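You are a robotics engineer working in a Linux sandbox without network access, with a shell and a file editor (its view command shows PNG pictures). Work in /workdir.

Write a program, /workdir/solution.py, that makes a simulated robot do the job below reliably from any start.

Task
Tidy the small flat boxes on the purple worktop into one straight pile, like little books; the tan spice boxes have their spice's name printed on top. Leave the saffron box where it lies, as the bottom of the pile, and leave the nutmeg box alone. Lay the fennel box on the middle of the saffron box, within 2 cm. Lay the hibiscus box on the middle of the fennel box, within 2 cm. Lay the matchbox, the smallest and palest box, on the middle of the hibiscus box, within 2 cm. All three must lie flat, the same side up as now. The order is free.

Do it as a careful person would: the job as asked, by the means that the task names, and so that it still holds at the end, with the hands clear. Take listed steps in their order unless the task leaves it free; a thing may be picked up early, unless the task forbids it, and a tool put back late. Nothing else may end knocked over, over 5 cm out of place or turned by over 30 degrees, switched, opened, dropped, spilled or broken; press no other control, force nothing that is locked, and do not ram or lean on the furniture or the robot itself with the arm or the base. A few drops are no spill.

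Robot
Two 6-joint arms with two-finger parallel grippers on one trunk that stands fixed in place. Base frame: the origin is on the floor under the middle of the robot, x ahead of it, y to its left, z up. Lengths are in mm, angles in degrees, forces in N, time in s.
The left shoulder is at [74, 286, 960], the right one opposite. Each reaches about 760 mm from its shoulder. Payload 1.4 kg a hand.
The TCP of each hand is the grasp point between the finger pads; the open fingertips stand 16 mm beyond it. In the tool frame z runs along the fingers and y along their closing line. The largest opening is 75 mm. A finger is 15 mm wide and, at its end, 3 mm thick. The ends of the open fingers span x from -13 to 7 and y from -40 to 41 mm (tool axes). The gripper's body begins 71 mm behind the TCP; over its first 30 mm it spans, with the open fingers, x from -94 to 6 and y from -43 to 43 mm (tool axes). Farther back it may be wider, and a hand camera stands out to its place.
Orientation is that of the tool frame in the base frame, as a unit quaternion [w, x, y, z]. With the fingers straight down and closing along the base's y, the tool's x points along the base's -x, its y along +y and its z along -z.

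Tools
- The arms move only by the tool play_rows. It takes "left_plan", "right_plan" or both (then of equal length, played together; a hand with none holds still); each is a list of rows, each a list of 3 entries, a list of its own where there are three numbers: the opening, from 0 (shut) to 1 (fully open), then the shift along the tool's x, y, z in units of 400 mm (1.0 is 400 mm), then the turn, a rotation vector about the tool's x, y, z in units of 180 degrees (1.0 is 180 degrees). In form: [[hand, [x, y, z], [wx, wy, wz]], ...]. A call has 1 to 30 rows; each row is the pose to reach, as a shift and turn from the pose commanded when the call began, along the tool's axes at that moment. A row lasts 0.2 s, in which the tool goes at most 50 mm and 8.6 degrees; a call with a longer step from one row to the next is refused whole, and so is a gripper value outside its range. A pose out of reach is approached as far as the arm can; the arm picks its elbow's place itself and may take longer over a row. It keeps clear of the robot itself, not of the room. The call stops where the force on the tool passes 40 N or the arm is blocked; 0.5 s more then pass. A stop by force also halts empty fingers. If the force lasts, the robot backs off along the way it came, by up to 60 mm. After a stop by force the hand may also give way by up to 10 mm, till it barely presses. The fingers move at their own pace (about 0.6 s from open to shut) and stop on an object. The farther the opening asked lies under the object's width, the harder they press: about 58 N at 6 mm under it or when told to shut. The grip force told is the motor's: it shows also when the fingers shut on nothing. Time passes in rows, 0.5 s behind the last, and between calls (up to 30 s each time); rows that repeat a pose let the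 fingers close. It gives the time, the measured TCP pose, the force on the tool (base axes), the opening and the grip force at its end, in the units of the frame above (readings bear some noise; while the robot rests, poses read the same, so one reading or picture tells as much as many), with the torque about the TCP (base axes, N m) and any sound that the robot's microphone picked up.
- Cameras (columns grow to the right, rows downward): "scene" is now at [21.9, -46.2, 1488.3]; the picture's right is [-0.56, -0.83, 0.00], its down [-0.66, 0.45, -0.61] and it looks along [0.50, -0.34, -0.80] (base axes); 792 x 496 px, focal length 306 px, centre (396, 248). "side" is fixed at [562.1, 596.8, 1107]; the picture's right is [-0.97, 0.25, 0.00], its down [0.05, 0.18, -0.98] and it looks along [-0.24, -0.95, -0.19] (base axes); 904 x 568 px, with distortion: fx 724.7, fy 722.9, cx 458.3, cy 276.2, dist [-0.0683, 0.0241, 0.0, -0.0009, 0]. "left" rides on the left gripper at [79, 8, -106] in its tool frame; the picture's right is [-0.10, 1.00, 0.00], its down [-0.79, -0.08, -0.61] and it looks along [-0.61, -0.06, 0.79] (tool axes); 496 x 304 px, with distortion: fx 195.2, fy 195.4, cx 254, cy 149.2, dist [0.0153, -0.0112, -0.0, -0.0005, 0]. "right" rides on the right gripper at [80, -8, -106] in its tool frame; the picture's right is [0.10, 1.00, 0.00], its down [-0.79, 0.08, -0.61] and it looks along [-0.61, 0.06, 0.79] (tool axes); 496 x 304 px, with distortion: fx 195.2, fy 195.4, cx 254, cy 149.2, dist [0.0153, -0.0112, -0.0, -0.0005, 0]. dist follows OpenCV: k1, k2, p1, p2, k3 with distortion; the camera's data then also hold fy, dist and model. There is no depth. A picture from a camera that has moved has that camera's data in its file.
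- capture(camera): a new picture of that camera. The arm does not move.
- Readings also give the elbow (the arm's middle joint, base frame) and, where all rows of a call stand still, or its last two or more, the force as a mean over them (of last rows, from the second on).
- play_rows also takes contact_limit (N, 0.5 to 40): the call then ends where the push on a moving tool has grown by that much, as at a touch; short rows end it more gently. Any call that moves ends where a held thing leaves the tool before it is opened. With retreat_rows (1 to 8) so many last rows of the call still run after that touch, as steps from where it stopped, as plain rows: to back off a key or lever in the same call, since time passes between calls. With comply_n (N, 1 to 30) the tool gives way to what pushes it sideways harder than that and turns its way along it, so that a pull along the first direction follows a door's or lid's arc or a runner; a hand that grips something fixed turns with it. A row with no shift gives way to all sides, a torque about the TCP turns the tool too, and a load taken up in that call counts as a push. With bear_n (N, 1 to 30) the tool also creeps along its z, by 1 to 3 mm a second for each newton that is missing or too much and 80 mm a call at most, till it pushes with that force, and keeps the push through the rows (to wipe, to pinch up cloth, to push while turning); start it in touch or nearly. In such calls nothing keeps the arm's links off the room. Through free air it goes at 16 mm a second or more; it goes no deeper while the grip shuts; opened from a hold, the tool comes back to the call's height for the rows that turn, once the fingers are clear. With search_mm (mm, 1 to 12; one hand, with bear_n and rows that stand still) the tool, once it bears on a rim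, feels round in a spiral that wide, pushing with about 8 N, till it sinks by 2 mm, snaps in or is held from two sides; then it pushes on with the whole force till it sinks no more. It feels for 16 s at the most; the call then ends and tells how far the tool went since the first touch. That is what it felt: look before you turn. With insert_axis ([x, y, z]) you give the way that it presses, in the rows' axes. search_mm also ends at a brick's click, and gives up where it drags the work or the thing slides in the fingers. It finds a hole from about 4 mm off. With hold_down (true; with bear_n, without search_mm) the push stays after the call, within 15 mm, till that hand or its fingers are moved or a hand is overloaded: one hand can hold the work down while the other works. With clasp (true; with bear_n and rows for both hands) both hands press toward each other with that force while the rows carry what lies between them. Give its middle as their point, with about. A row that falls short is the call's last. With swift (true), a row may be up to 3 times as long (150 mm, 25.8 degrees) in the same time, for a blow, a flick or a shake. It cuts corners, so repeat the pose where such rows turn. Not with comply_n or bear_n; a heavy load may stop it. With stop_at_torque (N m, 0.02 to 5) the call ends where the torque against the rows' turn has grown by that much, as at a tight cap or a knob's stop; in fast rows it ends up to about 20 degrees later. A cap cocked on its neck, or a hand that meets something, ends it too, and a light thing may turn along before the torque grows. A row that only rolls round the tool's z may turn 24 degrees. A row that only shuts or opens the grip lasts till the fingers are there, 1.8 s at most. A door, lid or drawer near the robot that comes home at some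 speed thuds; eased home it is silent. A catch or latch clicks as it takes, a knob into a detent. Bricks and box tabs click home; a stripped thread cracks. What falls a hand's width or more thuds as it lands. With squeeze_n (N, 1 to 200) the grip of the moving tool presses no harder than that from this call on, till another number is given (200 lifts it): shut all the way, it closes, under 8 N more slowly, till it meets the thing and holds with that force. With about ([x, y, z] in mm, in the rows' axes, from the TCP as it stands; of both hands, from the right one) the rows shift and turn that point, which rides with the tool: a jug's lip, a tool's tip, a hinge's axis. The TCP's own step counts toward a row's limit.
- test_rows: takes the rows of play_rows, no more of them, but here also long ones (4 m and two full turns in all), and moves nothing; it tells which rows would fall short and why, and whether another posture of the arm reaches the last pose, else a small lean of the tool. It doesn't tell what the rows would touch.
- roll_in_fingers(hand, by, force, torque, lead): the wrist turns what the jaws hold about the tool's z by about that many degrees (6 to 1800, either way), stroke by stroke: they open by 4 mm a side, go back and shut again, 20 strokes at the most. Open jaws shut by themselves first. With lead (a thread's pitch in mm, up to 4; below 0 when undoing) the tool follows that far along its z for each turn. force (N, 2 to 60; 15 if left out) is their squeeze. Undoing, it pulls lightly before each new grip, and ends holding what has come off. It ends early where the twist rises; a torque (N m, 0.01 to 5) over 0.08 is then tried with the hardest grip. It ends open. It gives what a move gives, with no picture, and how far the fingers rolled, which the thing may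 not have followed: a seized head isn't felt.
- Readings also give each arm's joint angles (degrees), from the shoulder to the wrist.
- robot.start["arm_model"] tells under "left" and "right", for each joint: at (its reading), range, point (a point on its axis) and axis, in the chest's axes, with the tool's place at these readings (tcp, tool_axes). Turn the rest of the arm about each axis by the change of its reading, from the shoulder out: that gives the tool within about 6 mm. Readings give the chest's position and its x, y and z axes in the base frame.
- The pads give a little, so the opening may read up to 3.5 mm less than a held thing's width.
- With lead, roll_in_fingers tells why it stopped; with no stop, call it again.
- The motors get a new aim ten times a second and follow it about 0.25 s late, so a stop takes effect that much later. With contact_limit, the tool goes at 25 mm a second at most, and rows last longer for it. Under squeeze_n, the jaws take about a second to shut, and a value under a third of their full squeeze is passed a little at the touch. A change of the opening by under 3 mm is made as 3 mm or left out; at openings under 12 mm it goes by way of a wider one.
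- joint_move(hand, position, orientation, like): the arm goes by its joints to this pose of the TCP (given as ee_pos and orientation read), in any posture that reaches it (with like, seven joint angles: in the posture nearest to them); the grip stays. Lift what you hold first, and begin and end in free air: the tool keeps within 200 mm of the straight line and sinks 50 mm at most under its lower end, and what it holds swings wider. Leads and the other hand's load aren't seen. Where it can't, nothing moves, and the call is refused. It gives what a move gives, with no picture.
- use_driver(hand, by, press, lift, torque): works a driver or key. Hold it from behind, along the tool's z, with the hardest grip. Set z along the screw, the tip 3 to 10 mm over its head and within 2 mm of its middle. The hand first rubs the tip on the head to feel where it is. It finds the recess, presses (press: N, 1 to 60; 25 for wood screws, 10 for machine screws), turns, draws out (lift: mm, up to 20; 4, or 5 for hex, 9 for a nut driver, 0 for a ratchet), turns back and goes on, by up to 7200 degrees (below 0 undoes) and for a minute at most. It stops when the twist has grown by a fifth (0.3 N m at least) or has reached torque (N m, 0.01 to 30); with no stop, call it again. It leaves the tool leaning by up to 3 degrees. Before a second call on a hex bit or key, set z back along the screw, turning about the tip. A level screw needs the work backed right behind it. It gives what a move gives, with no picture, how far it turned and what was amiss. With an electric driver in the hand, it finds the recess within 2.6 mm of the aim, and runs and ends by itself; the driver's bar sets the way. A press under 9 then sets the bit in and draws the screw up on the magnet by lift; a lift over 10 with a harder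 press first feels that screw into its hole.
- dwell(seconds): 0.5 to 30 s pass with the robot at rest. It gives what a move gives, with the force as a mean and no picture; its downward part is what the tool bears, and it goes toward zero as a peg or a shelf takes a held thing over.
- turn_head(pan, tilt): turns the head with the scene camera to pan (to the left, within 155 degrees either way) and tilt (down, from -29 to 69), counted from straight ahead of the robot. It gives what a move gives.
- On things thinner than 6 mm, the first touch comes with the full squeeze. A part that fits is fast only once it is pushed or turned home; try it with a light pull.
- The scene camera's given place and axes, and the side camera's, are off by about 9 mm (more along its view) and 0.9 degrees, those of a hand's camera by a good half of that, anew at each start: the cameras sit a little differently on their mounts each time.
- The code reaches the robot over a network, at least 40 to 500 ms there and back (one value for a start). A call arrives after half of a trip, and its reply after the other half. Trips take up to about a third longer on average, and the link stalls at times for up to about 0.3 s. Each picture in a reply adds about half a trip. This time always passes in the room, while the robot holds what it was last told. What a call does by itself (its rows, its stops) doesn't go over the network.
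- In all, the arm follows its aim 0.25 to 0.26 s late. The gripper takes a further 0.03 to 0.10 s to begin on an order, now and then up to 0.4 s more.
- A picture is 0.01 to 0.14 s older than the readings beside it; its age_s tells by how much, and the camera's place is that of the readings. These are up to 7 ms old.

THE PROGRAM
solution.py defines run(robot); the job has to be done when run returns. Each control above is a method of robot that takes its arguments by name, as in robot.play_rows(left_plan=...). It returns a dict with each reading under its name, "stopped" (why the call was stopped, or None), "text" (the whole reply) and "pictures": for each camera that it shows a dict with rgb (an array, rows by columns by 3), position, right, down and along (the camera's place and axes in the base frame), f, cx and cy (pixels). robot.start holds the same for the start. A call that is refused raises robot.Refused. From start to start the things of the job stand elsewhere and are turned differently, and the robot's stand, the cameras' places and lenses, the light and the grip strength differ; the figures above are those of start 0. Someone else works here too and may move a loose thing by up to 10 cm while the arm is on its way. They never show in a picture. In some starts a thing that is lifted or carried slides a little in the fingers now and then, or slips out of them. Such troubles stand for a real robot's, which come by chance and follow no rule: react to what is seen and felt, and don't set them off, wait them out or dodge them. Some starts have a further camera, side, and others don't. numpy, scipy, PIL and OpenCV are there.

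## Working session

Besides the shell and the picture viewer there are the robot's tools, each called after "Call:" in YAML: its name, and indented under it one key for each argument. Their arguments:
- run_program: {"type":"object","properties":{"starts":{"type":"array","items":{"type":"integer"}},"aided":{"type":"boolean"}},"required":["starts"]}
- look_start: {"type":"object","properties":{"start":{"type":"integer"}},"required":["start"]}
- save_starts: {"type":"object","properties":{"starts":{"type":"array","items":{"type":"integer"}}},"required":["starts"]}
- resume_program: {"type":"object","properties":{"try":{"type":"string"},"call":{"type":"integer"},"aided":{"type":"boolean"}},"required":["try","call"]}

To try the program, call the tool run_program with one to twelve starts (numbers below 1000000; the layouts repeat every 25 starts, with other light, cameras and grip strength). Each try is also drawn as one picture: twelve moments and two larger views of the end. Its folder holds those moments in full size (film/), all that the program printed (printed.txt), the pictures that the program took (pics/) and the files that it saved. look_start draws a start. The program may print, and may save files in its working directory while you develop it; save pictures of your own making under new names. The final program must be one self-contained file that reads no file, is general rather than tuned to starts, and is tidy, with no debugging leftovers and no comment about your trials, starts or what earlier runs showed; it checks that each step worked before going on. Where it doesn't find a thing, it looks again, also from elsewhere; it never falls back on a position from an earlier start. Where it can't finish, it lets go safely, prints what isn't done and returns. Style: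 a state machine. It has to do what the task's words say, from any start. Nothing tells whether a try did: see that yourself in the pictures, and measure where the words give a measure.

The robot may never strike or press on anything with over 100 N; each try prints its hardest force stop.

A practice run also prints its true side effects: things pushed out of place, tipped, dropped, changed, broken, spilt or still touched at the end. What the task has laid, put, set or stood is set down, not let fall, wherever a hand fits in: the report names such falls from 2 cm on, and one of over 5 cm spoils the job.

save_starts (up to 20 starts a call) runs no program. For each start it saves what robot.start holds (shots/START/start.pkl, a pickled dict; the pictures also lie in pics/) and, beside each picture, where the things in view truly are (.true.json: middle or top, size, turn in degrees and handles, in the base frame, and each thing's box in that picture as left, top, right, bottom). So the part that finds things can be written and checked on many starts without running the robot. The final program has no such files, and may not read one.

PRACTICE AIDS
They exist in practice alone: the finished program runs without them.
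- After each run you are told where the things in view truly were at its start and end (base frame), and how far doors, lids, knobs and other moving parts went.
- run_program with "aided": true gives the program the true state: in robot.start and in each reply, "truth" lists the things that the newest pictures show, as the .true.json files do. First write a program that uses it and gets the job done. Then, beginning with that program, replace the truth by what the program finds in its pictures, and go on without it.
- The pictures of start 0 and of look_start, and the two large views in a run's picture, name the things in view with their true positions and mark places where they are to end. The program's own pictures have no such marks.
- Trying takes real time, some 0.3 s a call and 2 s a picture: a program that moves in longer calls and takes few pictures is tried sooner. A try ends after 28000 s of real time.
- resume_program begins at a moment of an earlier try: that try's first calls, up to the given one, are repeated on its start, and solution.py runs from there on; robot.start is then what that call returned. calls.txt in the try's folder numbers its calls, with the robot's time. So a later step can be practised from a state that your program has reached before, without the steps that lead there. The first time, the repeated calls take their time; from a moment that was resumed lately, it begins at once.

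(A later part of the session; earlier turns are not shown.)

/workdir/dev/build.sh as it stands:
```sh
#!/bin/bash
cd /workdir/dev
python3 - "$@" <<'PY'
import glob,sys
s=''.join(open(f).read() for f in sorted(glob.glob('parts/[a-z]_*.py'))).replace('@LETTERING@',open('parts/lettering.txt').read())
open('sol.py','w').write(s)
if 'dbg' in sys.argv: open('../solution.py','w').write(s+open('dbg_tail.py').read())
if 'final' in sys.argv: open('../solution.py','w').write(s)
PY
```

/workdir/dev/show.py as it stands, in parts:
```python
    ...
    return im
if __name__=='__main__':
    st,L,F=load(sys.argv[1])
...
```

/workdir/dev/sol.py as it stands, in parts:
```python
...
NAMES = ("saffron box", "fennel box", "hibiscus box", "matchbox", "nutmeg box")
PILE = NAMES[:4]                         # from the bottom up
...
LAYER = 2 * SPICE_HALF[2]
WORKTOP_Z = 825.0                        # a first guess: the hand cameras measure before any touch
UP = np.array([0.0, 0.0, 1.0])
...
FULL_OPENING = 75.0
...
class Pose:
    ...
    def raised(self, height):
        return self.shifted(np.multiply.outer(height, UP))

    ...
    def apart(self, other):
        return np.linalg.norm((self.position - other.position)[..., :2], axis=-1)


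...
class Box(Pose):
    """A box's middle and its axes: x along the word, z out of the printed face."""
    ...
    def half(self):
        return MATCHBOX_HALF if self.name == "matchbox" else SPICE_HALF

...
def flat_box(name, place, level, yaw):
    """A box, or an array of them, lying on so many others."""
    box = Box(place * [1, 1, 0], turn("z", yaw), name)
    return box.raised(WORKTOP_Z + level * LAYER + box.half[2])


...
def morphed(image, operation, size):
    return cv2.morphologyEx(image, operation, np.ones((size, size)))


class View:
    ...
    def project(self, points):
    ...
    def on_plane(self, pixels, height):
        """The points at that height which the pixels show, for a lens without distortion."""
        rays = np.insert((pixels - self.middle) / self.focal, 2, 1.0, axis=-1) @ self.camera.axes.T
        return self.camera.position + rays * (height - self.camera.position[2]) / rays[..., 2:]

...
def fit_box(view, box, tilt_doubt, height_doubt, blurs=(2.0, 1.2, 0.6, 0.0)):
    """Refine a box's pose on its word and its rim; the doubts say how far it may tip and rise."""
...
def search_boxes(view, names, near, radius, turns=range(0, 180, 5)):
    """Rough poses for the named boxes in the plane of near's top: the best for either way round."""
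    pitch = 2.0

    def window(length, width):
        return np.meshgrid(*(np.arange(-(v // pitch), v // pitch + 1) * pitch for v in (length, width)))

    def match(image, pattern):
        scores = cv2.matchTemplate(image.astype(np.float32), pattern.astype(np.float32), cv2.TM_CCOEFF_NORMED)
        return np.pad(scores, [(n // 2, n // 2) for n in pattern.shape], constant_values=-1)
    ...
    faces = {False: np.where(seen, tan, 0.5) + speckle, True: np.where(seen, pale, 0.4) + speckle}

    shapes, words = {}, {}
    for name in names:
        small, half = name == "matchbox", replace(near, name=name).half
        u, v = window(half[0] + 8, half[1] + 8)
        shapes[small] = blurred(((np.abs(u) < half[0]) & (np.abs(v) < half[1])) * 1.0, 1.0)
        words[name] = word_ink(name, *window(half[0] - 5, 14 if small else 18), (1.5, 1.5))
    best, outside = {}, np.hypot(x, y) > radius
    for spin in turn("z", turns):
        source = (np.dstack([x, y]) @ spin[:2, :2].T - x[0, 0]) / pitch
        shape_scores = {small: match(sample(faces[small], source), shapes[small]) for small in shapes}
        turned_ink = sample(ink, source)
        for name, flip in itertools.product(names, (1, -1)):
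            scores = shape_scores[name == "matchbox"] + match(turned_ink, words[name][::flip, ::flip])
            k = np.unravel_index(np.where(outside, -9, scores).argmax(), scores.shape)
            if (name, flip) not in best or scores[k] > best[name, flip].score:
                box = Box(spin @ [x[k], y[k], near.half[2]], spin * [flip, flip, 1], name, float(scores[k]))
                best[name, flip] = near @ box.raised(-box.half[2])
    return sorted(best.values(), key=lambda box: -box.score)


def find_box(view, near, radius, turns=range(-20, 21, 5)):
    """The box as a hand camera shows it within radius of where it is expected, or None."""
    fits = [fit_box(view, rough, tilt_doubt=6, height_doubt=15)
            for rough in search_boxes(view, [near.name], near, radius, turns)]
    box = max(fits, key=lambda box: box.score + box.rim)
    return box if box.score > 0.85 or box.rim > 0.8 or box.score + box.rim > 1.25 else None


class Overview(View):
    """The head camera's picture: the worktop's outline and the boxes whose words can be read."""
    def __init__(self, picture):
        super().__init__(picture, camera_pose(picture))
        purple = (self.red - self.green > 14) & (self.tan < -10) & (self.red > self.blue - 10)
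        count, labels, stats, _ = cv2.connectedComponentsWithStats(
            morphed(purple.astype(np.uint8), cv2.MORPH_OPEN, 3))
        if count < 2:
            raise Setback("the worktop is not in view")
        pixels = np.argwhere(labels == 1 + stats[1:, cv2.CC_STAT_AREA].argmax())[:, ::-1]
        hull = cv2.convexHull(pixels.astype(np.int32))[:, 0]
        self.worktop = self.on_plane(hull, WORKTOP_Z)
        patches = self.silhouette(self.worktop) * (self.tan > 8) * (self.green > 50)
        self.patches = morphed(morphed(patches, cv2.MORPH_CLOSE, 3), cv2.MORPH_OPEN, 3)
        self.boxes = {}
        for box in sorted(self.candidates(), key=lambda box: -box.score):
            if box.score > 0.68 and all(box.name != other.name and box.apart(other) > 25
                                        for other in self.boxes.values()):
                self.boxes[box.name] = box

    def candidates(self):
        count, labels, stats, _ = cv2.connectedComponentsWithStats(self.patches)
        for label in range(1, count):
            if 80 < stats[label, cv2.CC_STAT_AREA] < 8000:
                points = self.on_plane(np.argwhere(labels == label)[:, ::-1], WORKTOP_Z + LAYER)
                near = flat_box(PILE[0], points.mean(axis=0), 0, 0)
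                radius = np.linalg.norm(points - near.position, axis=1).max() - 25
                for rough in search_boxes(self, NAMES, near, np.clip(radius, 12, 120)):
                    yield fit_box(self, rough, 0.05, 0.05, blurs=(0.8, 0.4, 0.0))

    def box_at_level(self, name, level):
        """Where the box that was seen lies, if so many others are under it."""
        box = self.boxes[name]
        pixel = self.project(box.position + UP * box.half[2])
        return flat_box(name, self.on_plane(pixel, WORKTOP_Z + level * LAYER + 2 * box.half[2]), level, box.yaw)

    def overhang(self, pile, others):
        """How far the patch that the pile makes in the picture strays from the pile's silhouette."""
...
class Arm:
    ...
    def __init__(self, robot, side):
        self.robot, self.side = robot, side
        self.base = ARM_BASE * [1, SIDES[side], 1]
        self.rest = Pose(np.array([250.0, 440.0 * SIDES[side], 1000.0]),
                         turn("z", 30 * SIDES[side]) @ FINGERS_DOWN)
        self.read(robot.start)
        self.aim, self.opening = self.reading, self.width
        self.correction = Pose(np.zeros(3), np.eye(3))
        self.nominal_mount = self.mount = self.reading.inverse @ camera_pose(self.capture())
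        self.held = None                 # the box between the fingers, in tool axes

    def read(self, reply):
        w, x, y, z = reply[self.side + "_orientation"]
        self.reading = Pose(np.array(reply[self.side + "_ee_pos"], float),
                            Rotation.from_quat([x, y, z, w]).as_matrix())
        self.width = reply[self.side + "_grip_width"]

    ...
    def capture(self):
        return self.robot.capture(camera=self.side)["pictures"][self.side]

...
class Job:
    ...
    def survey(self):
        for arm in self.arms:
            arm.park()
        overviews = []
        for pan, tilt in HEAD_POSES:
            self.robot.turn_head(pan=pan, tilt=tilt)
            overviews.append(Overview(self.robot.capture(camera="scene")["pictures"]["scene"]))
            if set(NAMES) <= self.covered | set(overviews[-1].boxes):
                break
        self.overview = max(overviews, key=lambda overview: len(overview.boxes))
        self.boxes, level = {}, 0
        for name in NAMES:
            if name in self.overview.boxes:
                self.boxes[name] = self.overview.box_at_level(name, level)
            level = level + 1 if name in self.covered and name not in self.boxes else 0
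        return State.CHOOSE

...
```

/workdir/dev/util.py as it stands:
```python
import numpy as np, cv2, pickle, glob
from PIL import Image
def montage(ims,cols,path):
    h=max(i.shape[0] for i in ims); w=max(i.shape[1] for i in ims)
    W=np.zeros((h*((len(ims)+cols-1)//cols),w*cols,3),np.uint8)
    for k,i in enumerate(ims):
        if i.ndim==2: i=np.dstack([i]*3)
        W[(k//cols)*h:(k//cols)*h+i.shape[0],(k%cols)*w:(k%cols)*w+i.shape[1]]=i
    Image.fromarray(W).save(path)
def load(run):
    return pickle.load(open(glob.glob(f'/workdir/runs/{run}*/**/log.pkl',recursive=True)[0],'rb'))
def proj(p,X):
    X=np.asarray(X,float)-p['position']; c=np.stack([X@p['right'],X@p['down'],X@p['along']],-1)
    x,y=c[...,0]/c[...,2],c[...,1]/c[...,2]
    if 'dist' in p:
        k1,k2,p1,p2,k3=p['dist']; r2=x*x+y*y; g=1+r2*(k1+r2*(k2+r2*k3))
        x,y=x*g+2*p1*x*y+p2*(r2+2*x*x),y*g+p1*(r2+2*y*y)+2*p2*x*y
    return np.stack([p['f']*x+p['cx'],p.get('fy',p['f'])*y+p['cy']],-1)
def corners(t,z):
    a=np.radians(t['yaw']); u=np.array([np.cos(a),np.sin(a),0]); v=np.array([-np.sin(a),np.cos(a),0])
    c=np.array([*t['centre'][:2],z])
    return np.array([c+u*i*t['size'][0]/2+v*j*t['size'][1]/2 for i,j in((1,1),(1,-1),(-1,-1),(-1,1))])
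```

View /tmp/a.png

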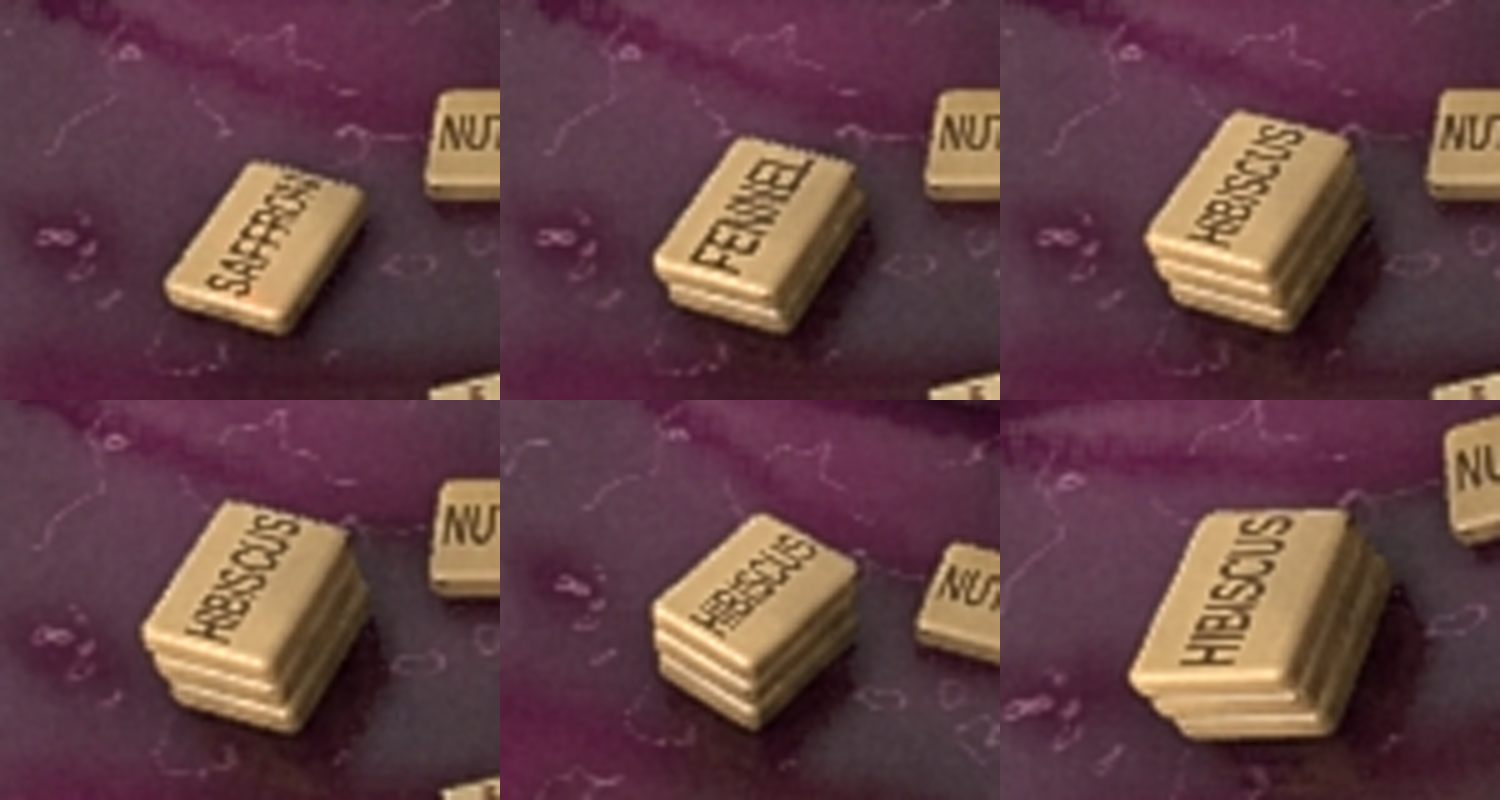

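```bash
cd /workdir/dev; python3 - <<'E'
import re
def sub(path, old, new):
    s=open(path).read()
    assert s.count(old)==1,(path,old,s.count(old))
    open(path,'w').write(s.replace(old,new))
sub('parts/b_vision.py','''    fits = [fit_box(view, rough, tilt_doubt=6, height_doubt=15)
            for rough in search_boxes(view, [near.name], near, radius, turns)]
''','''    fits = [fit_box(view, rough, tilt_doubt=6, height_doubt=15)
            for rough in search_boxes(view, [near.name], near, radius, turns)]
    fits.append(fit_box(view, near, tilt_doubt=6, height_doubt=15, blurs=(1.2, 0.6, 0.0)))
''')
sub('parts/b_vision.py','''                for rough in search_boxes(self, NAMES, near, np.clip(radius, 12, 120)):
                    yield fit_box(self, rough, 0.05, 0.05, blurs=(0.8, 0.4, 0.0))

    def box_at_level(self, name, level):
        """Where the box that was seen lies, if so many others are under it."""
        box = self.boxes[name]
        pixel = self.project(box.position + UP * box.half[2])
        return flat_box(name, self.on_plane(pixel, WORKTOP_Z + level * LAYER + 2 * box.half[2]), level, box.yaw)
''','''                for rough in search_boxes(self, NAMES, near, np.clip(radius, 12, 120)):
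                    for level in {0, NAMES.index(rough.name) % len(PILE)}:
                        yield fit_box(self, self.at_level(rough, level), 0.05, 0.05, blurs=(0.8, 0.4, 0.0))

    def at_level(self, box, level):
        """Where a box that was seen lies, if so many others are under it."""
        pixel = self.project(box.position + UP * box.half[2])
        top = self.on_plane(pixel, WORKTOP_Z + level * LAYER + 2 * box.half[2])
        return flat_box(box.name, top, level, box.yaw)
''')
sub('parts/e_job.py','self.overview.box_at_level(name, level)','self.overview.at_level(self.overview.boxes[name], level)')
sub('parts/c_arm.py','self.aim, self.opening = self.reading, self.width','self.aim, self.opening = self.reading, FULL_OPENING')
E
./build.sh; cat > t_head.py <<'E'
import sys, time, glob, os
from util import *
from sol import *
np.set_printoptions(precision=1,suppress=True,linewidth=200)
def heads(run):
    d=load(run); L=d[1]
    seen=set(); truth={t['name']:t for t in d[0].get('truth',[]) if 'size' in t}
    for k,l in enumerate(L):
        for t in l[2].get('truth',[]) or []:
            if 'size' in t: truth[t['name']]=t
        if l[0]=='capture' and l[1]=='survey':
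            key=(tuple(np.round(l[2]['pictures']['scene']['along'],1)),tuple(tuple(np.round(np.array(t['centre'])/20)) for t in truth.values()))
            if key in seen: continue
            seen.add(key)
            yield k,l[2]['pictures']['scene'],dict(truth)
if __name__=='__main__':
  for run in sys.argv[1:]:
    for k,p,truth in heads(run):
        t0=time.time(); ov=Overview(p); t1=time.time()
        C=list(ov.candidates())
        good={}; bad=[]
        for b in C:
            ok=False; owner=None
            for n,t in truth.items():
                top=np.array(t['centre'])+[0,0,t['size'][2]/2]
                if np.linalg.norm(ov.project(top)-ov.project(b.position+UP*b.half[2]))<14:
                    owner=n
                    if n==b.name and not any(np.linalg.norm(np.subtract(o['centre'],t['centre'])[:2])<25 and o['centre'][2]>t['centre'][2]+5 for o in truth.values()): ok=True
            if ok:
                lv=int((b.position[2]-825)//16)
                good.setdefault(b.name,{}); good[b.name][lv]=max(good[b.name].get(lv,0),b.score)
            else: bad.append((b.score,b.name[:4],owner and owner[:4]))
        bad.sort(key=lambda x:-x[0])
        print(run,k,'%.1fs'%(t1-t0),' '.join(n[:4]+':'+'/'.join('%.2f'%s for _,s in sorted(v.items())) for n,v in sorted(good.items())),'| bad',['%.2f %s on %s'%b for b in bad[:1]],['%.2f %s'%b[:2] for b in bad if b[2] is None][:1])
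E
python3 t_head.py 008_start0 008_start1 008_start4 007_start4 $(ls /workdir/runs | grep 006_) 2>&1 | cut -c1-200
```

```text
008_start0 5 2.4s fenn:0.93/0.91 hibi:0.88/0.83 matc:0.92/0.86 nutm:0.84 saff:0.91 | bad ['0.76 hibi on saff'] []
008_start0 38 1.8s fenn:0.83/0.89 hibi:0.88/0.83 matc:0.92/0.86 nutm:0.79 | bad ['0.79 matc on saff'] []
008_start0 70 1.0s matc:0.92/0.86 nutm:0.82 | bad ['0.83 matc on saff'] []
008_start0 72 1.0s matc:0.93/0.85 nutm:0.86 | bad ['0.69 hibi on nutm'] []
008_start0 74 1.1s matc:0.92/0.86 nutm:0.89 | bad ['0.81 matc on saff'] []
008_start0 76 1.0s hibi:0.83/0.89 matc:0.93/0.85 nutm:0.88 | bad ['0.72 hibi on nutm'] []
008_start0 113 0.6s matc:0.88/0.89 nutm:0.81 | bad ['0.73 hibi on nutm'] []
008_start1 5 2.6s fenn:0.91/0.91 hibi:0.85/0.82 matc:0.93/0.88 nutm:0.85 saff:0.85 | bad ['0.62 hibi on saff'] []
008_start1 35 1.9s fenn:0.64/0.84 hibi:0.83/0.82 matc:0.93/0.88 nutm:0.85 | bad ['0.59 hibi on nutm'] []
008_start1 37 2.0s fenn:0.65/0.85 hibi:0.82/0.81 matc:0.93/0.89 nutm:0.88 | bad ['0.61 hibi on nutm'] []
008_start1 39 2.0s fenn:0.61/0.82 hibi:0.86/0.86 matc:0.93/0.89 nutm:0.87 | bad ['0.60 hibi on nutm'] []
008_start1 41 2.0s fenn:0.74/0.89 hibi:0.91/0.81 matc:0.94/0.89 nutm:0.88 | bad ['0.56 hibi on nutm'] ['-0.05 matc']
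008_start1 72 1.6s hibi:0.56/0.80 matc:0.94/0.91 nutm:0.88 | bad ['0.59 hibi on nutm'] ['0.01 matc']
008_start1 74 1.6s hibi:0.54/0.82 matc:0.95/0.92 nutm:0.88 | bad ['0.61 hibi on nutm'] ['-0.17 matc']
008_start1 76 1.5s hibi:0.56/0.81 matc:0.94/0.90 nutm:0.89 | bad ['0.60 hibi on nutm'] []
008_start1 78 1.4s hibi:0.53/0.86 matc:0.96/0.90 nutm:0.90 | bad ['0.57 hibi on nutm'] ['0.28 matc']
008_start4 5 2.2s fenn:0.79/0.80 hibi:0.73/0.69 matc:0.85/0.75 nutm:0.84 saff:0.79 | bad ['0.63 hibi on nutm'] []
008_start4 36 1.7s fenn:0.71/0.81 hibi:0.73/0.69 matc:0.85/0.75 nutm:0.83 | bad ['0.63 hibi on nutm'] []
008_start4 71 1.8s fenn:0.72/0.81 hibi:0.72/0.68 matc:0.86/0.76 nutm:0.83 | bad ['0.62 hibi on nutm'] []
008_start4 107 1.7s fenn:0.69/0.80 hibi:0.74/0.71 matc:0.85/0.76 nutm:0.83 | bad ['0.62 hibi on nutm'] []
008_start4 240 1.7s fenn:0.71/0.81 hibi:0.71/0.67 matc:0.85/0.71 nutm:0.82 | bad ['0.62 hibi on nutm'] []
007_start4 5 2.3s fenn:0.79/0.79 hibi:0.74/0.73 matc:0.84/0.77 nutm:0.83 saff:0.75 | bad ['0.63 hibi on nutm'] []
007_start4 36 1.9s fenn:0.72/0.81 hibi:0.74/0.74 matc:0.84/0.77 nutm:0.83 | bad ['0.63 hibi on nutm'] []
007_start4 65 2.0s fenn:0.71/0.80 hibi:0.75/0.71 matc:0.85/0.77 nutm:0.83 | bad ['0.63 hibi on nutm'] []
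006_start25 3 2.2s fenn:0.93/0.90 hibi:0.86/0.74 matc:0.93/0.82 saff:0.85 | bad ['0.93 nutm on None'] ['0.93 nutm']
006_start26 3 2.2s fenn:0.88/0.89 hibi:0.78/0.78 matc:0.90/0.83 nutm:0.81 saff:0.78 | bad ['0.61 hibi on saff'] []
006_start27 3 2.1s fenn:0.90/0.91 hibi:0.88/0.87 matc:0.95/0.93 nutm:0.92 saff:0.92 | bad ['0.74 hibi on nutm'] []
006_start28 3 2.0s fenn:0.88/0.91 hibi:0.85/0.79 matc:0.91/0.85 nutm:0.81 saff:0.85 | bad ['0.59 hibi on saff'] []
006_start29 3 1.9s fenn:0.85/0.85 hibi:0.82/0.78 matc:0.92/0.89 nutm:0.88 saff:0.87 | bad ['0.72 hibi on nutm'] []
006_start30 3 1.8s fenn:0.91/0.90 hibi:0.88/0.74 matc:0.94/0.88 nutm:0.85 saff:0.87 | bad ['0.56 hibi on nutm'] ['0.24 matc']
006_start31 3 1.7s fenn:0.92/0.88 hibi:0.94/0.88 matc:0.93/0.86 nutm:0.89 saff:0.93 | bad ['0.79 hibi on saff'] []
006_start32 3 1.7s fenn:0.85/0.86 hibi:0.85/0.87 matc:0.95/0.92 nutm:0.92 saff:0.86 | bad ['0.73 hibi on nutm'] []
006_start33 3 1.7s fenn:0.85/0.84 hibi:0.85/0.76 matc:0.93/0.87 saff:0.80 | bad ['0.92 nutm on None'] ['0.92 nutm']
006_start34 3 1.7s fenn:0.89/0.84 hibi:0.84/0.59 matc:0.91/0.65 nutm:0.81 saff:0.82 | bad ['0.60 hibi on nutm'] []
006_start35 3 1.6s fenn:0.88/0.86 hibi:0.90/0.84 matc:0.92/0.86 nutm:0.95 saff:0.89 | bad ['0.72 hibi on nutm'] []
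006_start37 3 1.6s fenn:0.86/0.90 hibi:0.78/0.85 matc:0.88/0.90 nutm:0.79 saff:0.81 | bad ['0.58 hibi on saff'] ['0.39 matc']
```

```bash
cd /workdir/dev; python3 - <<'E'
from util import *
from sol import *
np.set_printoptions(precision=1,suppress=True,linewidth=200)
st,L,F=load('008_start0')
ims=[]
for k in (38,70,72,74,76,113):
    p=L[k][2]['pictures']['scene']
    ov=Overview(p)
    print(k,[(b.name[:4],b.position.round(),round(float(b.score),2),round(float(b.rim),2)) for b in sorted(ov.candidates(),key=lambda b:-b.score)[:7]])
    t=[t for t in st['truth'] if t['name']=='saffron box'][0]
    u=proj(p,np.array(t['centre'])+[0,0,20]).astype(int)
    ims.append(cv2.resize(p['rgb'][u[1]-40:u[1]+40,u[0]-50:u[0]+50],None,fx=5,fy=5,interpolation=cv2.INTER_CUBIC))
print([(t['name'],t.get('centre')) for t in st['truth']])
montage(ims,3,'/tmp/a.png')
E
```

```text
38 [('matc', array([ 451., -161.,  832.]), 0.92, 1.0), ('fenn', array([585., -57., 849.]), 0.89, 0.66), ('fenn', array([585., -57., 849.]), 0.89, 0.68), ('hibi', array([466.,  -0., 833.]), 0.88, 1.0), ('matc', array([ 451., -161.,  832.]), 0.87, 1.0), ('matc', array([ 421., -149.,  880.]), 0.86, 0.96), ('fenn', array([600., -58., 833.]), 0.83, 0.62)]
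70 [('matc', array([ 451., -161.,  832.]), 0.92, 1.0), ('matc', array([ 451., -161.,  832.]), 0.87, 1.0), ('matc', array([ 421., -149.,  880.]), 0.86, 0.96), ('matc', array([512., -57., 880.]), 0.83, 0.56), ('matc', array([512., -58., 880.]), 0.83, 0.56), ('nutm', array([695., -88., 833.]), 0.82, 0.79), ('matc', array([ 421., -149.,  880.]), 0.79, 0.96)]
72 [('matc', array([ 450., -160.,  832.]), 0.93, 1.0), ('nutm', array([694., -87., 833.]), 0.86, 0.79), ('matc', array([ 419., -148.,  880.]), 0.85, 0.96), ('matc', array([ 450., -160.,  832.]), 0.85, 1.0), ('matc', array([ 419., -148.,  880.]), 0.79, 0.96), ('hibi', array([659., -82., 865.]), 0.69, 0.7), ('hibi', array([659., -83., 865.]), 0.69, 0.69)]
74 [('matc', array([ 451., -160.,  832.]), 0.92, 1.0), ('nutm', array([696., -87., 833.]), 0.89, 0.78), ('matc', array([ 451., -160.,  832.]), 0.88, 1.0), ('matc', array([ 421., -146.,  880.]), 0.86, 0.95), ('matc', array([ 421., -146.,  880.]), 0.83, 0.96), ('matc', array([550., -57., 832.]), 0.81, 0.47), ('matc', array([513., -51., 880.]), 0.77, 0.5)]
76 [('matc', array([ 450., -163.,  832.]), 0.93, 1.0), ('matc', array([ 450., -163.,  832.]), 0.9, 1.0), ('hibi', array([585., -61., 865.]), 0.89, 0.5), ('nutm', array([693., -90., 833.]), 0.88, 0.79), ('matc', array([ 420., -153.,  880.]), 0.85, 0.96), ('matc', array([ 420., -153.,  880.]), 0.83, 0.95), ('hibi', array([616., -64., 833.]), 0.83, 0.4)]
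113 [('matc', array([584., -65., 880.]), 0.89, 1.0), ('matc', array([584., -65., 880.]), 0.89, 1.0), ('matc', array([629., -69., 832.]), 0.88, 0.65), ('nutm', array([695., -88., 833.]), 0.81, 0.8), ('matc', array([629., -71., 832.]), 0.81, 0.72), ('hibi', array([662., -84., 865.]), 0.73, 0.65), ('hibi', array([662., -84., 865.]), 0.72, 0.65)]
[('fennel box', [606.0, -332.0, 833.0]), ('saffron box', [576.0, -67.0, 833.0]), ('hibiscus box', [463.0, -3.0, 833.0]), ('matchbox', [448.0, -164.0, 832.0]), ('nutmeg box', [690.0, -92.0, 833.0])]
```

View /tmp/a.png

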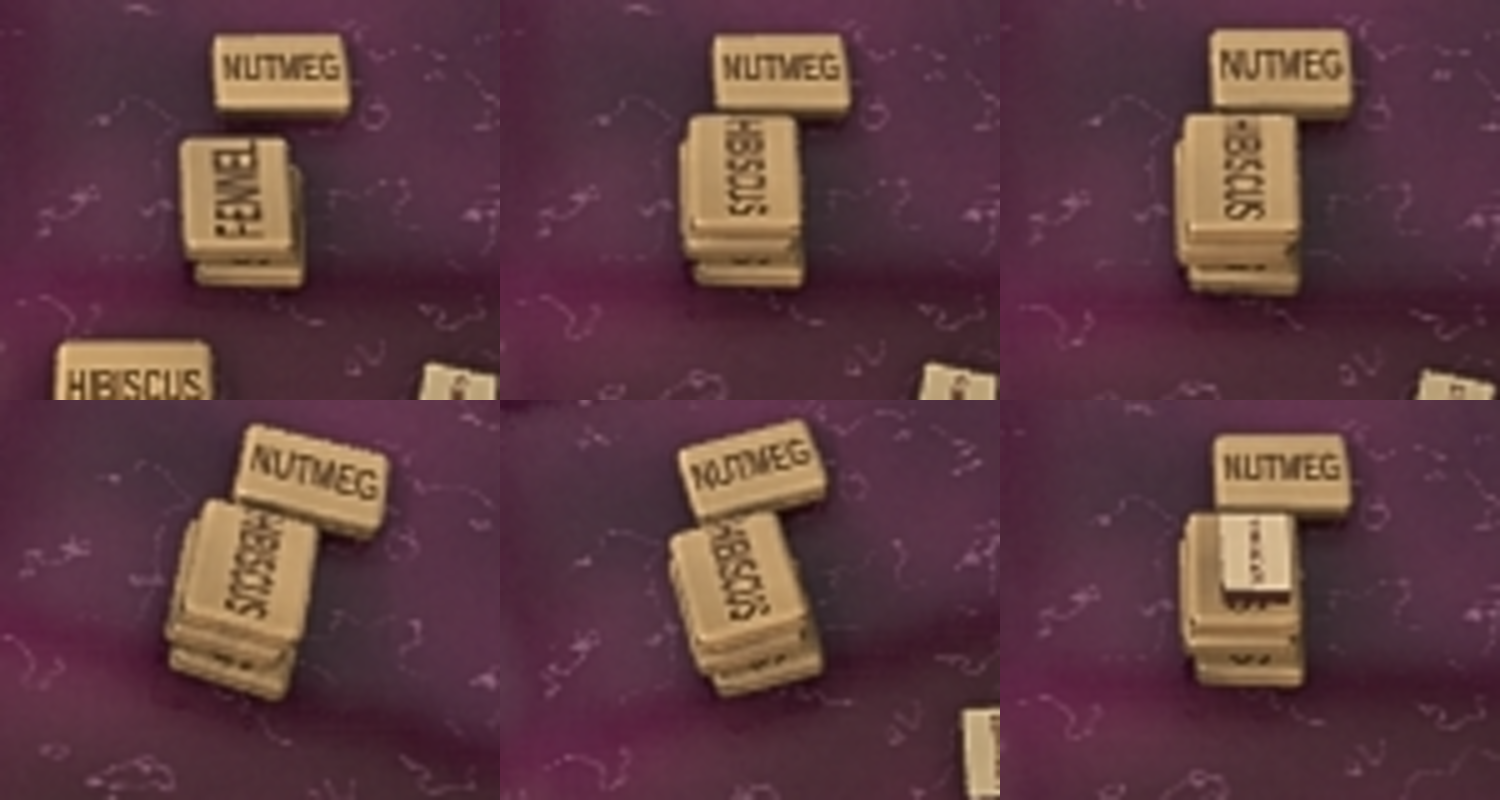

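```bash
cd /workdir/dev; awk '/== lift/{c++} c==1' ../runs/008_start0/printed.txt | sed -n 1,48p | cut -c1-230
```

```text
== lift t=22.7
     18 t24 r n 3 hand [ 614.  -326.3  887.5] [-74.7  35.    3.6] lag [3.4 2.  8.6] [ 0.1 -1.2  0. ] m [10.7 85.2] w 64.4 F [-0.9, 0.0, -0.1] 
      find fenn pic 18 score 0.91 rim 0.98 in tool [ 3.6  0.2 13.1] vs expected [ 1.7 -0.5 -0.3] yaw 1.4 tilt 0.3
== carry t=24.4
     20 t30 r n23 hand [557.4  10.3 876.9] [10.5 33.3  2. ] lag [-1.6 -1.8  2.1] [-0.3  0.1 -0.7] m [10.9 85.9] w 64.4 F [-6.1, -4.8, -1.1] 
== aim t=29.8
      find fenn pic 20 score 0.88 rim 1.00 in tool [ 3.7  0.2 13. ] vs expected [-0.1  0.   0. ] yaw -0.1 tilt 0.2
      find saff pic 20 score 0.95 rim 0.85 in tool [ 15.3 -68.7  40. ] vs expected [-1.6  9.7 -0.2] yaw -0.3 tilt 2.7
      corr [ 6.  -5.9 -6.8] [-0.8  2.5  0.5] hand [557.9   2.6 874.3] [10.8 32.4 -0.5] mount [-4.9 -0.3  1.3]
     22 t32 r n 6 hand [574.3 -62.3 872. ] [12.  33.4  1.7] lag [-2.9  1.3 -9.4] [-0.9  1.1  0. ] m [ 26.5 197.1] w 64.4 F [6.2, 4.6, -0.2] 
== set_down t=31.8
      find fenn pic 22 score 0.87 rim 0.52 in tool [ 3.7  0.2 12.9] vs expected [-0.1 -0.   0.1] yaw 0.3 tilt 0.1
     24 t33 r n 1 hand [574.7 -65.5 874.7] [11.5 34.4  2.2] lag [-3.6  0.5 -9.8] [-0.7  1.2  0.4] m [ 60.  208.2] w 64.4 F [-1.4, -1.4, -1.6] 
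     25 t34 r n 2 hand [576.8 -64.2 872.9] [11.4 35.3  2.4] lag [-1.5  1.8 -1.6] [-0.4  0.4  0.4] m [ 61.6 208.2] w 64.4 F [3.5, 2.9, 0.7] 
     26 t35 r n 2 hand [576.3 -64.4 865.4] [11.5 35.4  2.5] lag [-2.   1.6  0.9] [-0.3  0.3  0.4] m [ 64.7 208.2] w 64.4 F [3.0, 2.7, 0.3] 
     27 t36 r n 1 hand [577.  -63.6 865.8] [11.5 35.8  2.6] lag [-1.3  2.4  5.3] [-0.1 -0.1  0.4] m [ 67.2 208.2] w 64.4 F [3.7, 2.5, 1.3] 
     28 t36 r n 1 hand [579.2 -63.4 864.1] [11.6 36.2  2.6] lag [0.9 2.6 7.7] [ 0.  -0.4  0.4] m [ 68.3 208.2] w 64.4 F [-4.1, -0.5, 0.8] 
     29 t37 r n 1 hand [579.6 -62.9 860.5] [11.6 36.2  2.6] lag [1.3 3.1 8.1] [ 0.  -0.4  0.4] m [ 69.4 208.2] w 64.4 F [-0.3, 0.8, 1.5] 
     30 t38 r n 1 hand [583.6 -61.6 860. ] [11.5 37.4  3. ] lag [ 5.3  4.4 11.6] [ 0.6 -1.6  0.3] m [ 70.4 208.2] w 64.0 F [2.7, 2.5, 2.3] 
     31 t39 r n 2 hand [583.6 -61.5 860.8] [11.5 37.4  3. ] lag [5.3 4.5 3.8] [ 0.6 -1.6  0.3] m [ 68.2 208.2] w 64.0 F [3.8, 2.2, 1.1] 
== release t=39.4
     32 t41 r n 1 hand [583.5 -60.6 860.4] [11.6 37.7  3. ] lag [5.2 5.4 3.4] [ 0.6 -1.8  0.5] m [ 68.2 208.2] w 74.9 F [0.8, 0.0, 0.6] 
     33 t42 r n 5 hand [575.8 -65.7 889.5] [11.3 35.   2.3] lag [ -2.5   0.3 -12.5] [-0.5  0.7  0.2] m [ 54.1 208.2] w 74.9 F [-6.1, -2.5, -3.2] 
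     34 t44 r n 4 hand [584.4 -60.2 909.7] [11.4 37.7  3. ] lag [-1.6  0.7 -8.2] [-0.4  0.7 -0. ] m [ 51.3 208.2] w 74.9 F [6.7, 3.6, 0.7] 
     35 t44 r n 1 hand [584.3 -60.2 909.5] [11.4 37.7  3. ] lag [-1.7  0.7 -8.4] [-0.4  0.7 -0. ] m [ 51.3 208.5] w 74.9 F [3.6, 1.5, 0.0] 
== check t=44.5
      find fenn pic 35 score 0.97 rim 0.50 in tool [35.2 -3.4 49. ] vs expected [6.4 4.1 0.6] yaw 1.8 tilt 0.1
The fennel box lies 8 mm from the middle of the saffron box.
== survey t=44.5
     37 t50 r n23 hand [ 251.9 -439.4 1006.4] [-29.9   0.2   0.8] lag [-0.3  1.5 -1.5] [0.2 0.2 0.1] m [ 14.7 208.5] w 74.9 F [-3.0, 2.9, -3.0] 
   fennel box [585.9 -56.3 849. ] 0.3 0.83
   hibiscus box [465.6  -0.1 833. ] -89.8 0.88
   matchbox [ 451.2 -161.2  832. ] -14.8 0.92
   nutmeg box [695.9 -88.5 833. ] -89.4 0.79
== choose t=51.1
  overhang 9.9
  PLAN hibiscus box right cost 5.3 w 60.0 pick [465.7 -14.1 844. ] [90.2 30.   0. ] in box [14.  0. 11.] [180.  30.   0.] -> fennel box [585.9 -56.3 865. ] 0
== approach t=51.1
     40 t59 r n27 hand [467.4 -17.4 896.7] [89.6 29.7 -0.9] lag [ 1.4 -1.8  6.3] [-0.1 -0.7 -0.5] m [ 15.1 127.5] w 74.9 F [0.0, -0.2, 1.5] 
      find hibi pic 40 score 0.98 rim 0.64 in tool [21.5  0.8 66.6] vs expected [ 2.5  1.4 -4. ] yaw 0.5 tilt 1.1
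      corr [ 4.2 -4.7 -3. ] [0.3 2.3 0. ] hand [464.8 -15.7 901.2] [89.  30.8 -1.1] mount [-5.3 -0.1  1.8]
      find fenn pic 40 score 0.97 rim 0.55 in tool [  60.1 -118.8   27.6] vs expected [-1.9  1.   0.1] yaw -0.2 tilt 0.7
      find matc pic 40 NONE r=45
  PLAN hibiscus box right cost 2.8 w 60.0 pick [465.7 -14.1 844. ] [90.2 30.   0. ] in box [14.  0. 11.] [180.  30.   0.] -> fennel box [584.  -55.3 865.1] 0
== grip t=59.0
     42 t61 r n 1 hand [465.5 -16.2 900.4] [89.1 30.6 -1.1] lag [ 1.3 -1.8  6.2] [-0.3 -0.7 -0.5] m [ 65.2 127.5] w 74.9 F [-0.4, -0.5, 1.6] 
     43 t62 r n 3 hand [463.2 -14.8 875.6] [90.2 30.   0.7] lag [-1.2 -2.6  2.8] [-0.3  0.  -0.6] m [ 65.4 125.5] w 74.9 F [-9.4, -5.7, -1.6] 
     44 t63 r n 3 hand [468.6 -10.9 868.9] [90.3 30.7 -0.5] lag [1.7 0.6 7.7] [ 0.4 -0.4 -0.4] m [ 66.4 125.4] w 74.9 F [0.5, -0.9, 0.7] 
```

```bash
cd /workdir/dev; cat > edit.py <<'E'
def sub(path, old, new):
    path='/workdir/dev/'+(path if '.' in path else {'a':'parts/a_head.py','b':'parts/b_vision.py','c':'parts/c_arm.py','d':'parts/d_plan.py','e':'parts/e_job.py'}[path])
    s=open(path).read()
    assert s.count(old)==1,(path,old,s.count(old))
    open(path,'w').write(s.replace(old,new))
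E
python3 - <<'E'
from edit import sub
sub('b','''    """Rough poses for the named boxes in the plane of near's top: the best for either way round."""''',
'''    """Rough poses for the named boxes in the plane of near's top: the best few for either way round."""''')
sub('b','''    best, outside = {}, np.hypot(x, y) > radius
''','''    peaks, outside = [], np.hypot(x, y) > radius
''')
sub('b','''            k = np.unravel_index(np.where(outside, -9, scores).argmax(), scores.shape)
            if (name, flip) not in best or scores[k] > best[name, flip].score:
                box = Box(spin @ [x[k], y[k], near.half[2]], spin * [flip, flip, 1], name, float(scores[k]))
                best[name, flip] = near @ box.raised(-box.half[2])
    return sorted(best.values(), key=lambda box: -box.score)
''','''            scores[outside] = -1
            for k in zip(*np.nonzero((scores == morphed(scores, cv2.MORPH_DILATE, 21)) & (scores > 0.3))):
                peaks.append(Box(spin @ [x[k], y[k], near.half[2]], spin * [flip, flip, 1], name, scores[k]))
    best = {}
    for box in sorted(peaks, key=lambda box: -box.score):
        rivals = best.setdefault((box.name, box.axes[1, 0] > 0), [])
        if len(rivals) < 1 + radius // 40 and all(box.apart(rival) > 25 for rival in rivals):
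            rivals.append(box)
    return [near @ box.raised(-box.half[2]) for rivals in best.values() for box in rivals]
''')
sub('b','''        self.boxes = {}
        for box in sorted(self.candidates(), key=lambda box: -box.score):
            if box.score > 0.68 and all(box.name != other.name and box.apart(other) > 25
                                        for other in self.boxes.values()):
                self.boxes[box.name] = box
''','''        self.boxes = {}
        for box in sorted(self.candidates(), key=lambda box: -box.score):
            if box.score > 0.6 and all(box.name != other.name and box.apart(other) > 35
                                       for other in self.boxes.values()):
                self.boxes[box.name] = box
''')
sub('b','''                        yield fit_box(self, self.at_level(rough, level), 0.05, 0.05, blurs=(0.8, 0.4, 0.0))
''','''                        box = fit_box(self, self.at_level(rough, level), 0.05, 0.05, blurs=(0.8, 0.4, 0.0))
                        if box.rim > (0.7 if box.name == "matchbox" else 0.2):
                            yield replace(self.at_level(box, 0), score=box.score, rim=box.rim)
''')
E
sed -i 's/rivals = best.setdefault((box.name, box.axes\[1, 0\] > 0), \[\])/rivals = best.setdefault((box.name, flip), [])/; s/for box in sorted(peaks, key=lambda box: -box.score):/for box, flip in sorted(peaks, key=lambda peak: -peak[0].score):/' parts/b_vision.py
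python3 - <<'E'
from edit import sub
sub('b','''                peaks.append(Box(spin @ [x[k], y[k], near.half[2]], spin * [flip, flip, 1], name, scores[k]))
''','''                box = Box(spin @ [x[k], y[k], near.half[2]], spin * [flip, flip, 1], name, scores[k])
                peaks.append((box, flip))
''')
E
./build.sh; cat > t_head.py <<'E'
import sys, time, glob, os
from util import *
from sol import *
np.set_printoptions(precision=1,suppress=True,linewidth=200)
def heads(run):
    d=load(run); L=d[1]
    seen=set(); truth={t['name']:t for t in d[0].get('truth',[]) if 'size' in t}
    for k,l in enumerate(L):
        for t in l[2].get('truth',[]) or []:
            if 'size' in t: truth[t['name']]=t
        if l[0]=='capture' and l[1]=='survey':
            key=(tuple(np.round(l[2]['pictures']['scene']['along'],1)),tuple(tuple(np.round(np.array(t['centre'])/20)) for t in truth.values()))
            if key in seen: continue
            seen.add(key)
            yield k,l[2]['pictures']['scene'],dict(truth)
if __name__=='__main__':
  for run in sys.argv[1:]:
    for k,p,truth in heads(run):
        t0=time.time(); ov=Overview(p); t1=time.time()
        C=list(ov.candidates())
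        free=[b for b in C if all(b.apart(o)>35 for o in ov.boxes.values())]
        out=''
        for n,b in sorted(ov.boxes.items()):
            t=truth.get(n)
            rival=max([c.score for c in C if c.name!=n and c.apart(b)<35],default=0)
            e=ov.at_level(b,int((t['centre'][2]-825)//16)).position[:2]-t['centre'][:2] if t else [0,0]
            out+=f' {n[:4]} {b.score:.2f}>{rival:.2f} r{b.rim:.1f}'+(' WRONG' if np.hypot(*e)>32 else '')
        for n,t in truth.items():
            if n not in ov.boxes and not any(np.linalg.norm(np.subtract(o['centre'],t['centre'])[:2])<25 and o['centre'][2]>t['centre'][2]+5 for o in truth.values()): out+=' MISSING '+n
        print(run[:3],run[9:],k,'%.1fs'%(t1-t0),out,'| free',max([('%.2f'%b.score,b.name[:4]) for b in free],default=''))
E
python3 t_head.py 008_start0 008_start1 008_start4 $(ls /workdir/runs | grep 006_) 2>&1 | cut -c1-200
```

```text
008 0 5 1.9s  fenn 0.93>0.66 r1.0 hibi 0.88>0.66 r1.0 matc 0.92>0.00 r1.0 nutm 0.84>0.73 r1.0 saff 0.91>0.76 r1.0 | free 
008 0 38 1.6s  fenn 0.89>0.61 r0.7 hibi 0.88>0.66 r1.0 matc 0.92>0.00 r1.0 nutm 0.79>0.71 r1.0 | free ('0.79', 'matc')
008 0 70 1.4s  hibi 0.89>0.72 r0.4 matc 0.92>0.00 r1.0 nutm 0.82>0.73 r0.8 | free ('0.75', 'matc')
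008 0 72 1.3s  hibi 0.89>0.72 r0.4 matc 0.93>0.00 r1.0 nutm 0.86>0.69 r0.8 | free ('0.42', 'saff')
008 0 74 1.3s  hibi 0.93>0.72 r0.4 matc 0.92>0.00 r1.0 nutm 0.89>0.71 r0.8 | free ('0.70', 'matc')
008 0 76 1.4s  hibi 0.89>0.72 r0.5 matc 0.93>0.00 r1.0 nutm 0.88>0.72 r0.8 | free ('0.43', 'hibi')
008 0 113 1.0s  matc 0.89>0.37 r1.0 nutm 0.81>0.73 r0.8 saff 0.63>0.60 r0.2 | free ('0.22', 'fenn')
008 1 5 1.8s  fenn 0.91>0.40 r1.0 hibi 0.85>0.54 r1.0 matc 0.93>0.00 r1.0 nutm 0.85>0.59 r1.0 saff 0.85>0.62 r1.0 | free 
008 1 35 1.4s  fenn 0.84>0.46 r0.6 hibi 0.83>0.54 r1.0 matc 0.93>0.00 r1.0 nutm 0.85>0.59 r1.0 | free 
008 1 37 1.4s  fenn 0.85>0.45 r0.6 hibi 0.82>0.53 r1.0 matc 0.93>0.00 r1.0 nutm 0.88>0.61 r1.0 | free ('-0.29', 'matc')
008 1 39 1.3s  fenn 0.82>0.45 r0.6 hibi 0.86>0.55 r1.0 matc 0.93>0.00 r1.0 nutm 0.87>0.60 r1.0 | free 
008 1 41 1.5s  fenn 0.89>0.39 r0.6 hibi 0.91>0.49 r1.0 matc 0.94>0.00 r1.0 nutm 0.88>0.56 r1.0 | free 
008 1 72 1.3s  hibi 0.80>0.58 r0.6 matc 0.94>0.00 r1.0 nutm 0.88>0.59 r1.0 | free 
008 1 74 1.3s  hibi 0.82>0.59 r0.5 matc 0.95>0.00 r1.0 nutm 0.88>0.61 r1.0 | free 
008 1 76 1.3s  hibi 0.81>0.60 r0.6 matc 0.94>0.00 r1.0 nutm 0.89>0.60 r1.0 | free 
008 1 78 1.5s  hibi 0.86>0.56 r0.5 matc 0.96>0.00 r1.0 nutm 0.90>0.57 r1.0 | free 
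008 4 5 1.6s  fenn 0.80>0.43 r1.0 hibi 0.73>0.53 r1.0 matc 0.85>0.00 r1.0 nutm 0.84>0.63 r1.0 saff 0.79>0.57 r1.0 | free 
008 4 36 1.3s  fenn 0.81>0.41 r0.7 hibi 0.73>0.53 r1.0 matc 0.85>0.00 r1.0 nutm 0.83>0.63 r1.0 | free ('-0.05', 'matc')
008 4 71 1.4s  fenn 0.81>0.41 r0.7 hibi 0.72>0.51 r1.0 matc 0.86>0.00 r1.0 nutm 0.83>0.62 r1.0 | free ('0.01', 'matc')
008 4 107 1.3s  fenn 0.80>0.40 r0.7 hibi 0.74>0.55 r1.0 matc 0.85>0.00 r1.0 nutm 0.83>0.62 r1.0 | free ('0.03', 'matc')
008 4 240 1.3s  fenn 0.81>0.44 r0.7 hibi 0.71>0.53 r1.0 matc 0.85>0.00 r1.0 nutm 0.82>0.62 r1.0 | free ('0.04', 'matc')
006 25 3 1.6s  fenn 0.93>0.60 r1.0 hibi 0.86>0.58 r1.0 matc 0.93>0.00 r1.0 nutm 0.93>0.72 r1.0 saff 0.85>0.67 r1.0 | free 
006 26 3 1.7s  fenn 0.89>0.38 r1.0 hibi 0.78>0.51 r0.8 matc 0.90>0.00 r1.0 nutm 0.81>0.57 r1.0 saff 0.78>0.61 r1.0 | free 
006 27 3 1.5s  fenn 0.91>0.40 r1.0 hibi 0.88>0.63 r1.0 matc 0.95>0.00 r1.0 nutm 0.92>0.74 r1.0 saff 0.92>0.74 r1.0 | free 
006 28 3 1.5s  fenn 0.91>0.36 r1.0 hibi 0.85>0.55 r1.0 matc 0.91>0.00 r1.0 nutm 0.81>0.50 r1.0 saff 0.85>0.59 r1.0 | free 
006 29 3 1.5s  fenn 0.85>0.45 r1.0 hibi 0.82>0.62 r1.0 matc 0.92>0.00 r1.0 nutm 0.88>0.72 r1.0 saff 0.87>0.65 r1.0 | free 
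006 30 3 1.5s  fenn 0.91>0.43 r1.0 hibi 0.88>0.51 r1.0 matc 0.94>0.00 r1.0 nutm 0.85>0.56 r1.0 saff 0.87>0.55 r1.0 | free 
006 31 3 1.5s  fenn 0.92>0.67 r1.0 hibi 0.94>0.77 r1.0 matc 0.93>-0.36 r1.0 nutm 0.89>0.78 r1.0 saff 0.93>0.79 r1.0 | free 
006 32 3 1.4s  fenn 0.86>0.48 r1.0 hibi 0.87>0.62 r0.8 matc 0.95>0.00 r1.0 nutm 0.92>0.73 r1.0 saff 0.86>0.62 r1.0 | free 
006 33 3 1.5s  fenn 0.85>0.45 r1.0 hibi 0.85>0.56 r1.0 matc 0.93>0.00 r1.0 nutm 0.92>0.74 r1.0 saff 0.80>0.60 r1.0 | free 
006 34 3 1.6s  fenn 0.89>0.50 r1.0 hibi 0.84>0.56 r0.8 matc 0.91>0.00 r1.0 nutm 0.81>0.60 r1.0 saff 0.82>0.57 r1.0 | free 
006 35 3 1.5s  fenn 0.88>0.45 r1.0 hibi 0.90>0.61 r1.0 matc 0.92>0.00 r1.0 nutm 0.95>0.72 r1.0 saff 0.89>0.63 r1.0 | free 
006 37 3 1.5s  fenn 0.90>0.35 r1.0 hibi 0.85>0.52 r1.0 matc 0.90>0.00 r1.0 nutm 0.79>0.51 r1.0 saff 0.81>0.58 r1.0 | free 
```

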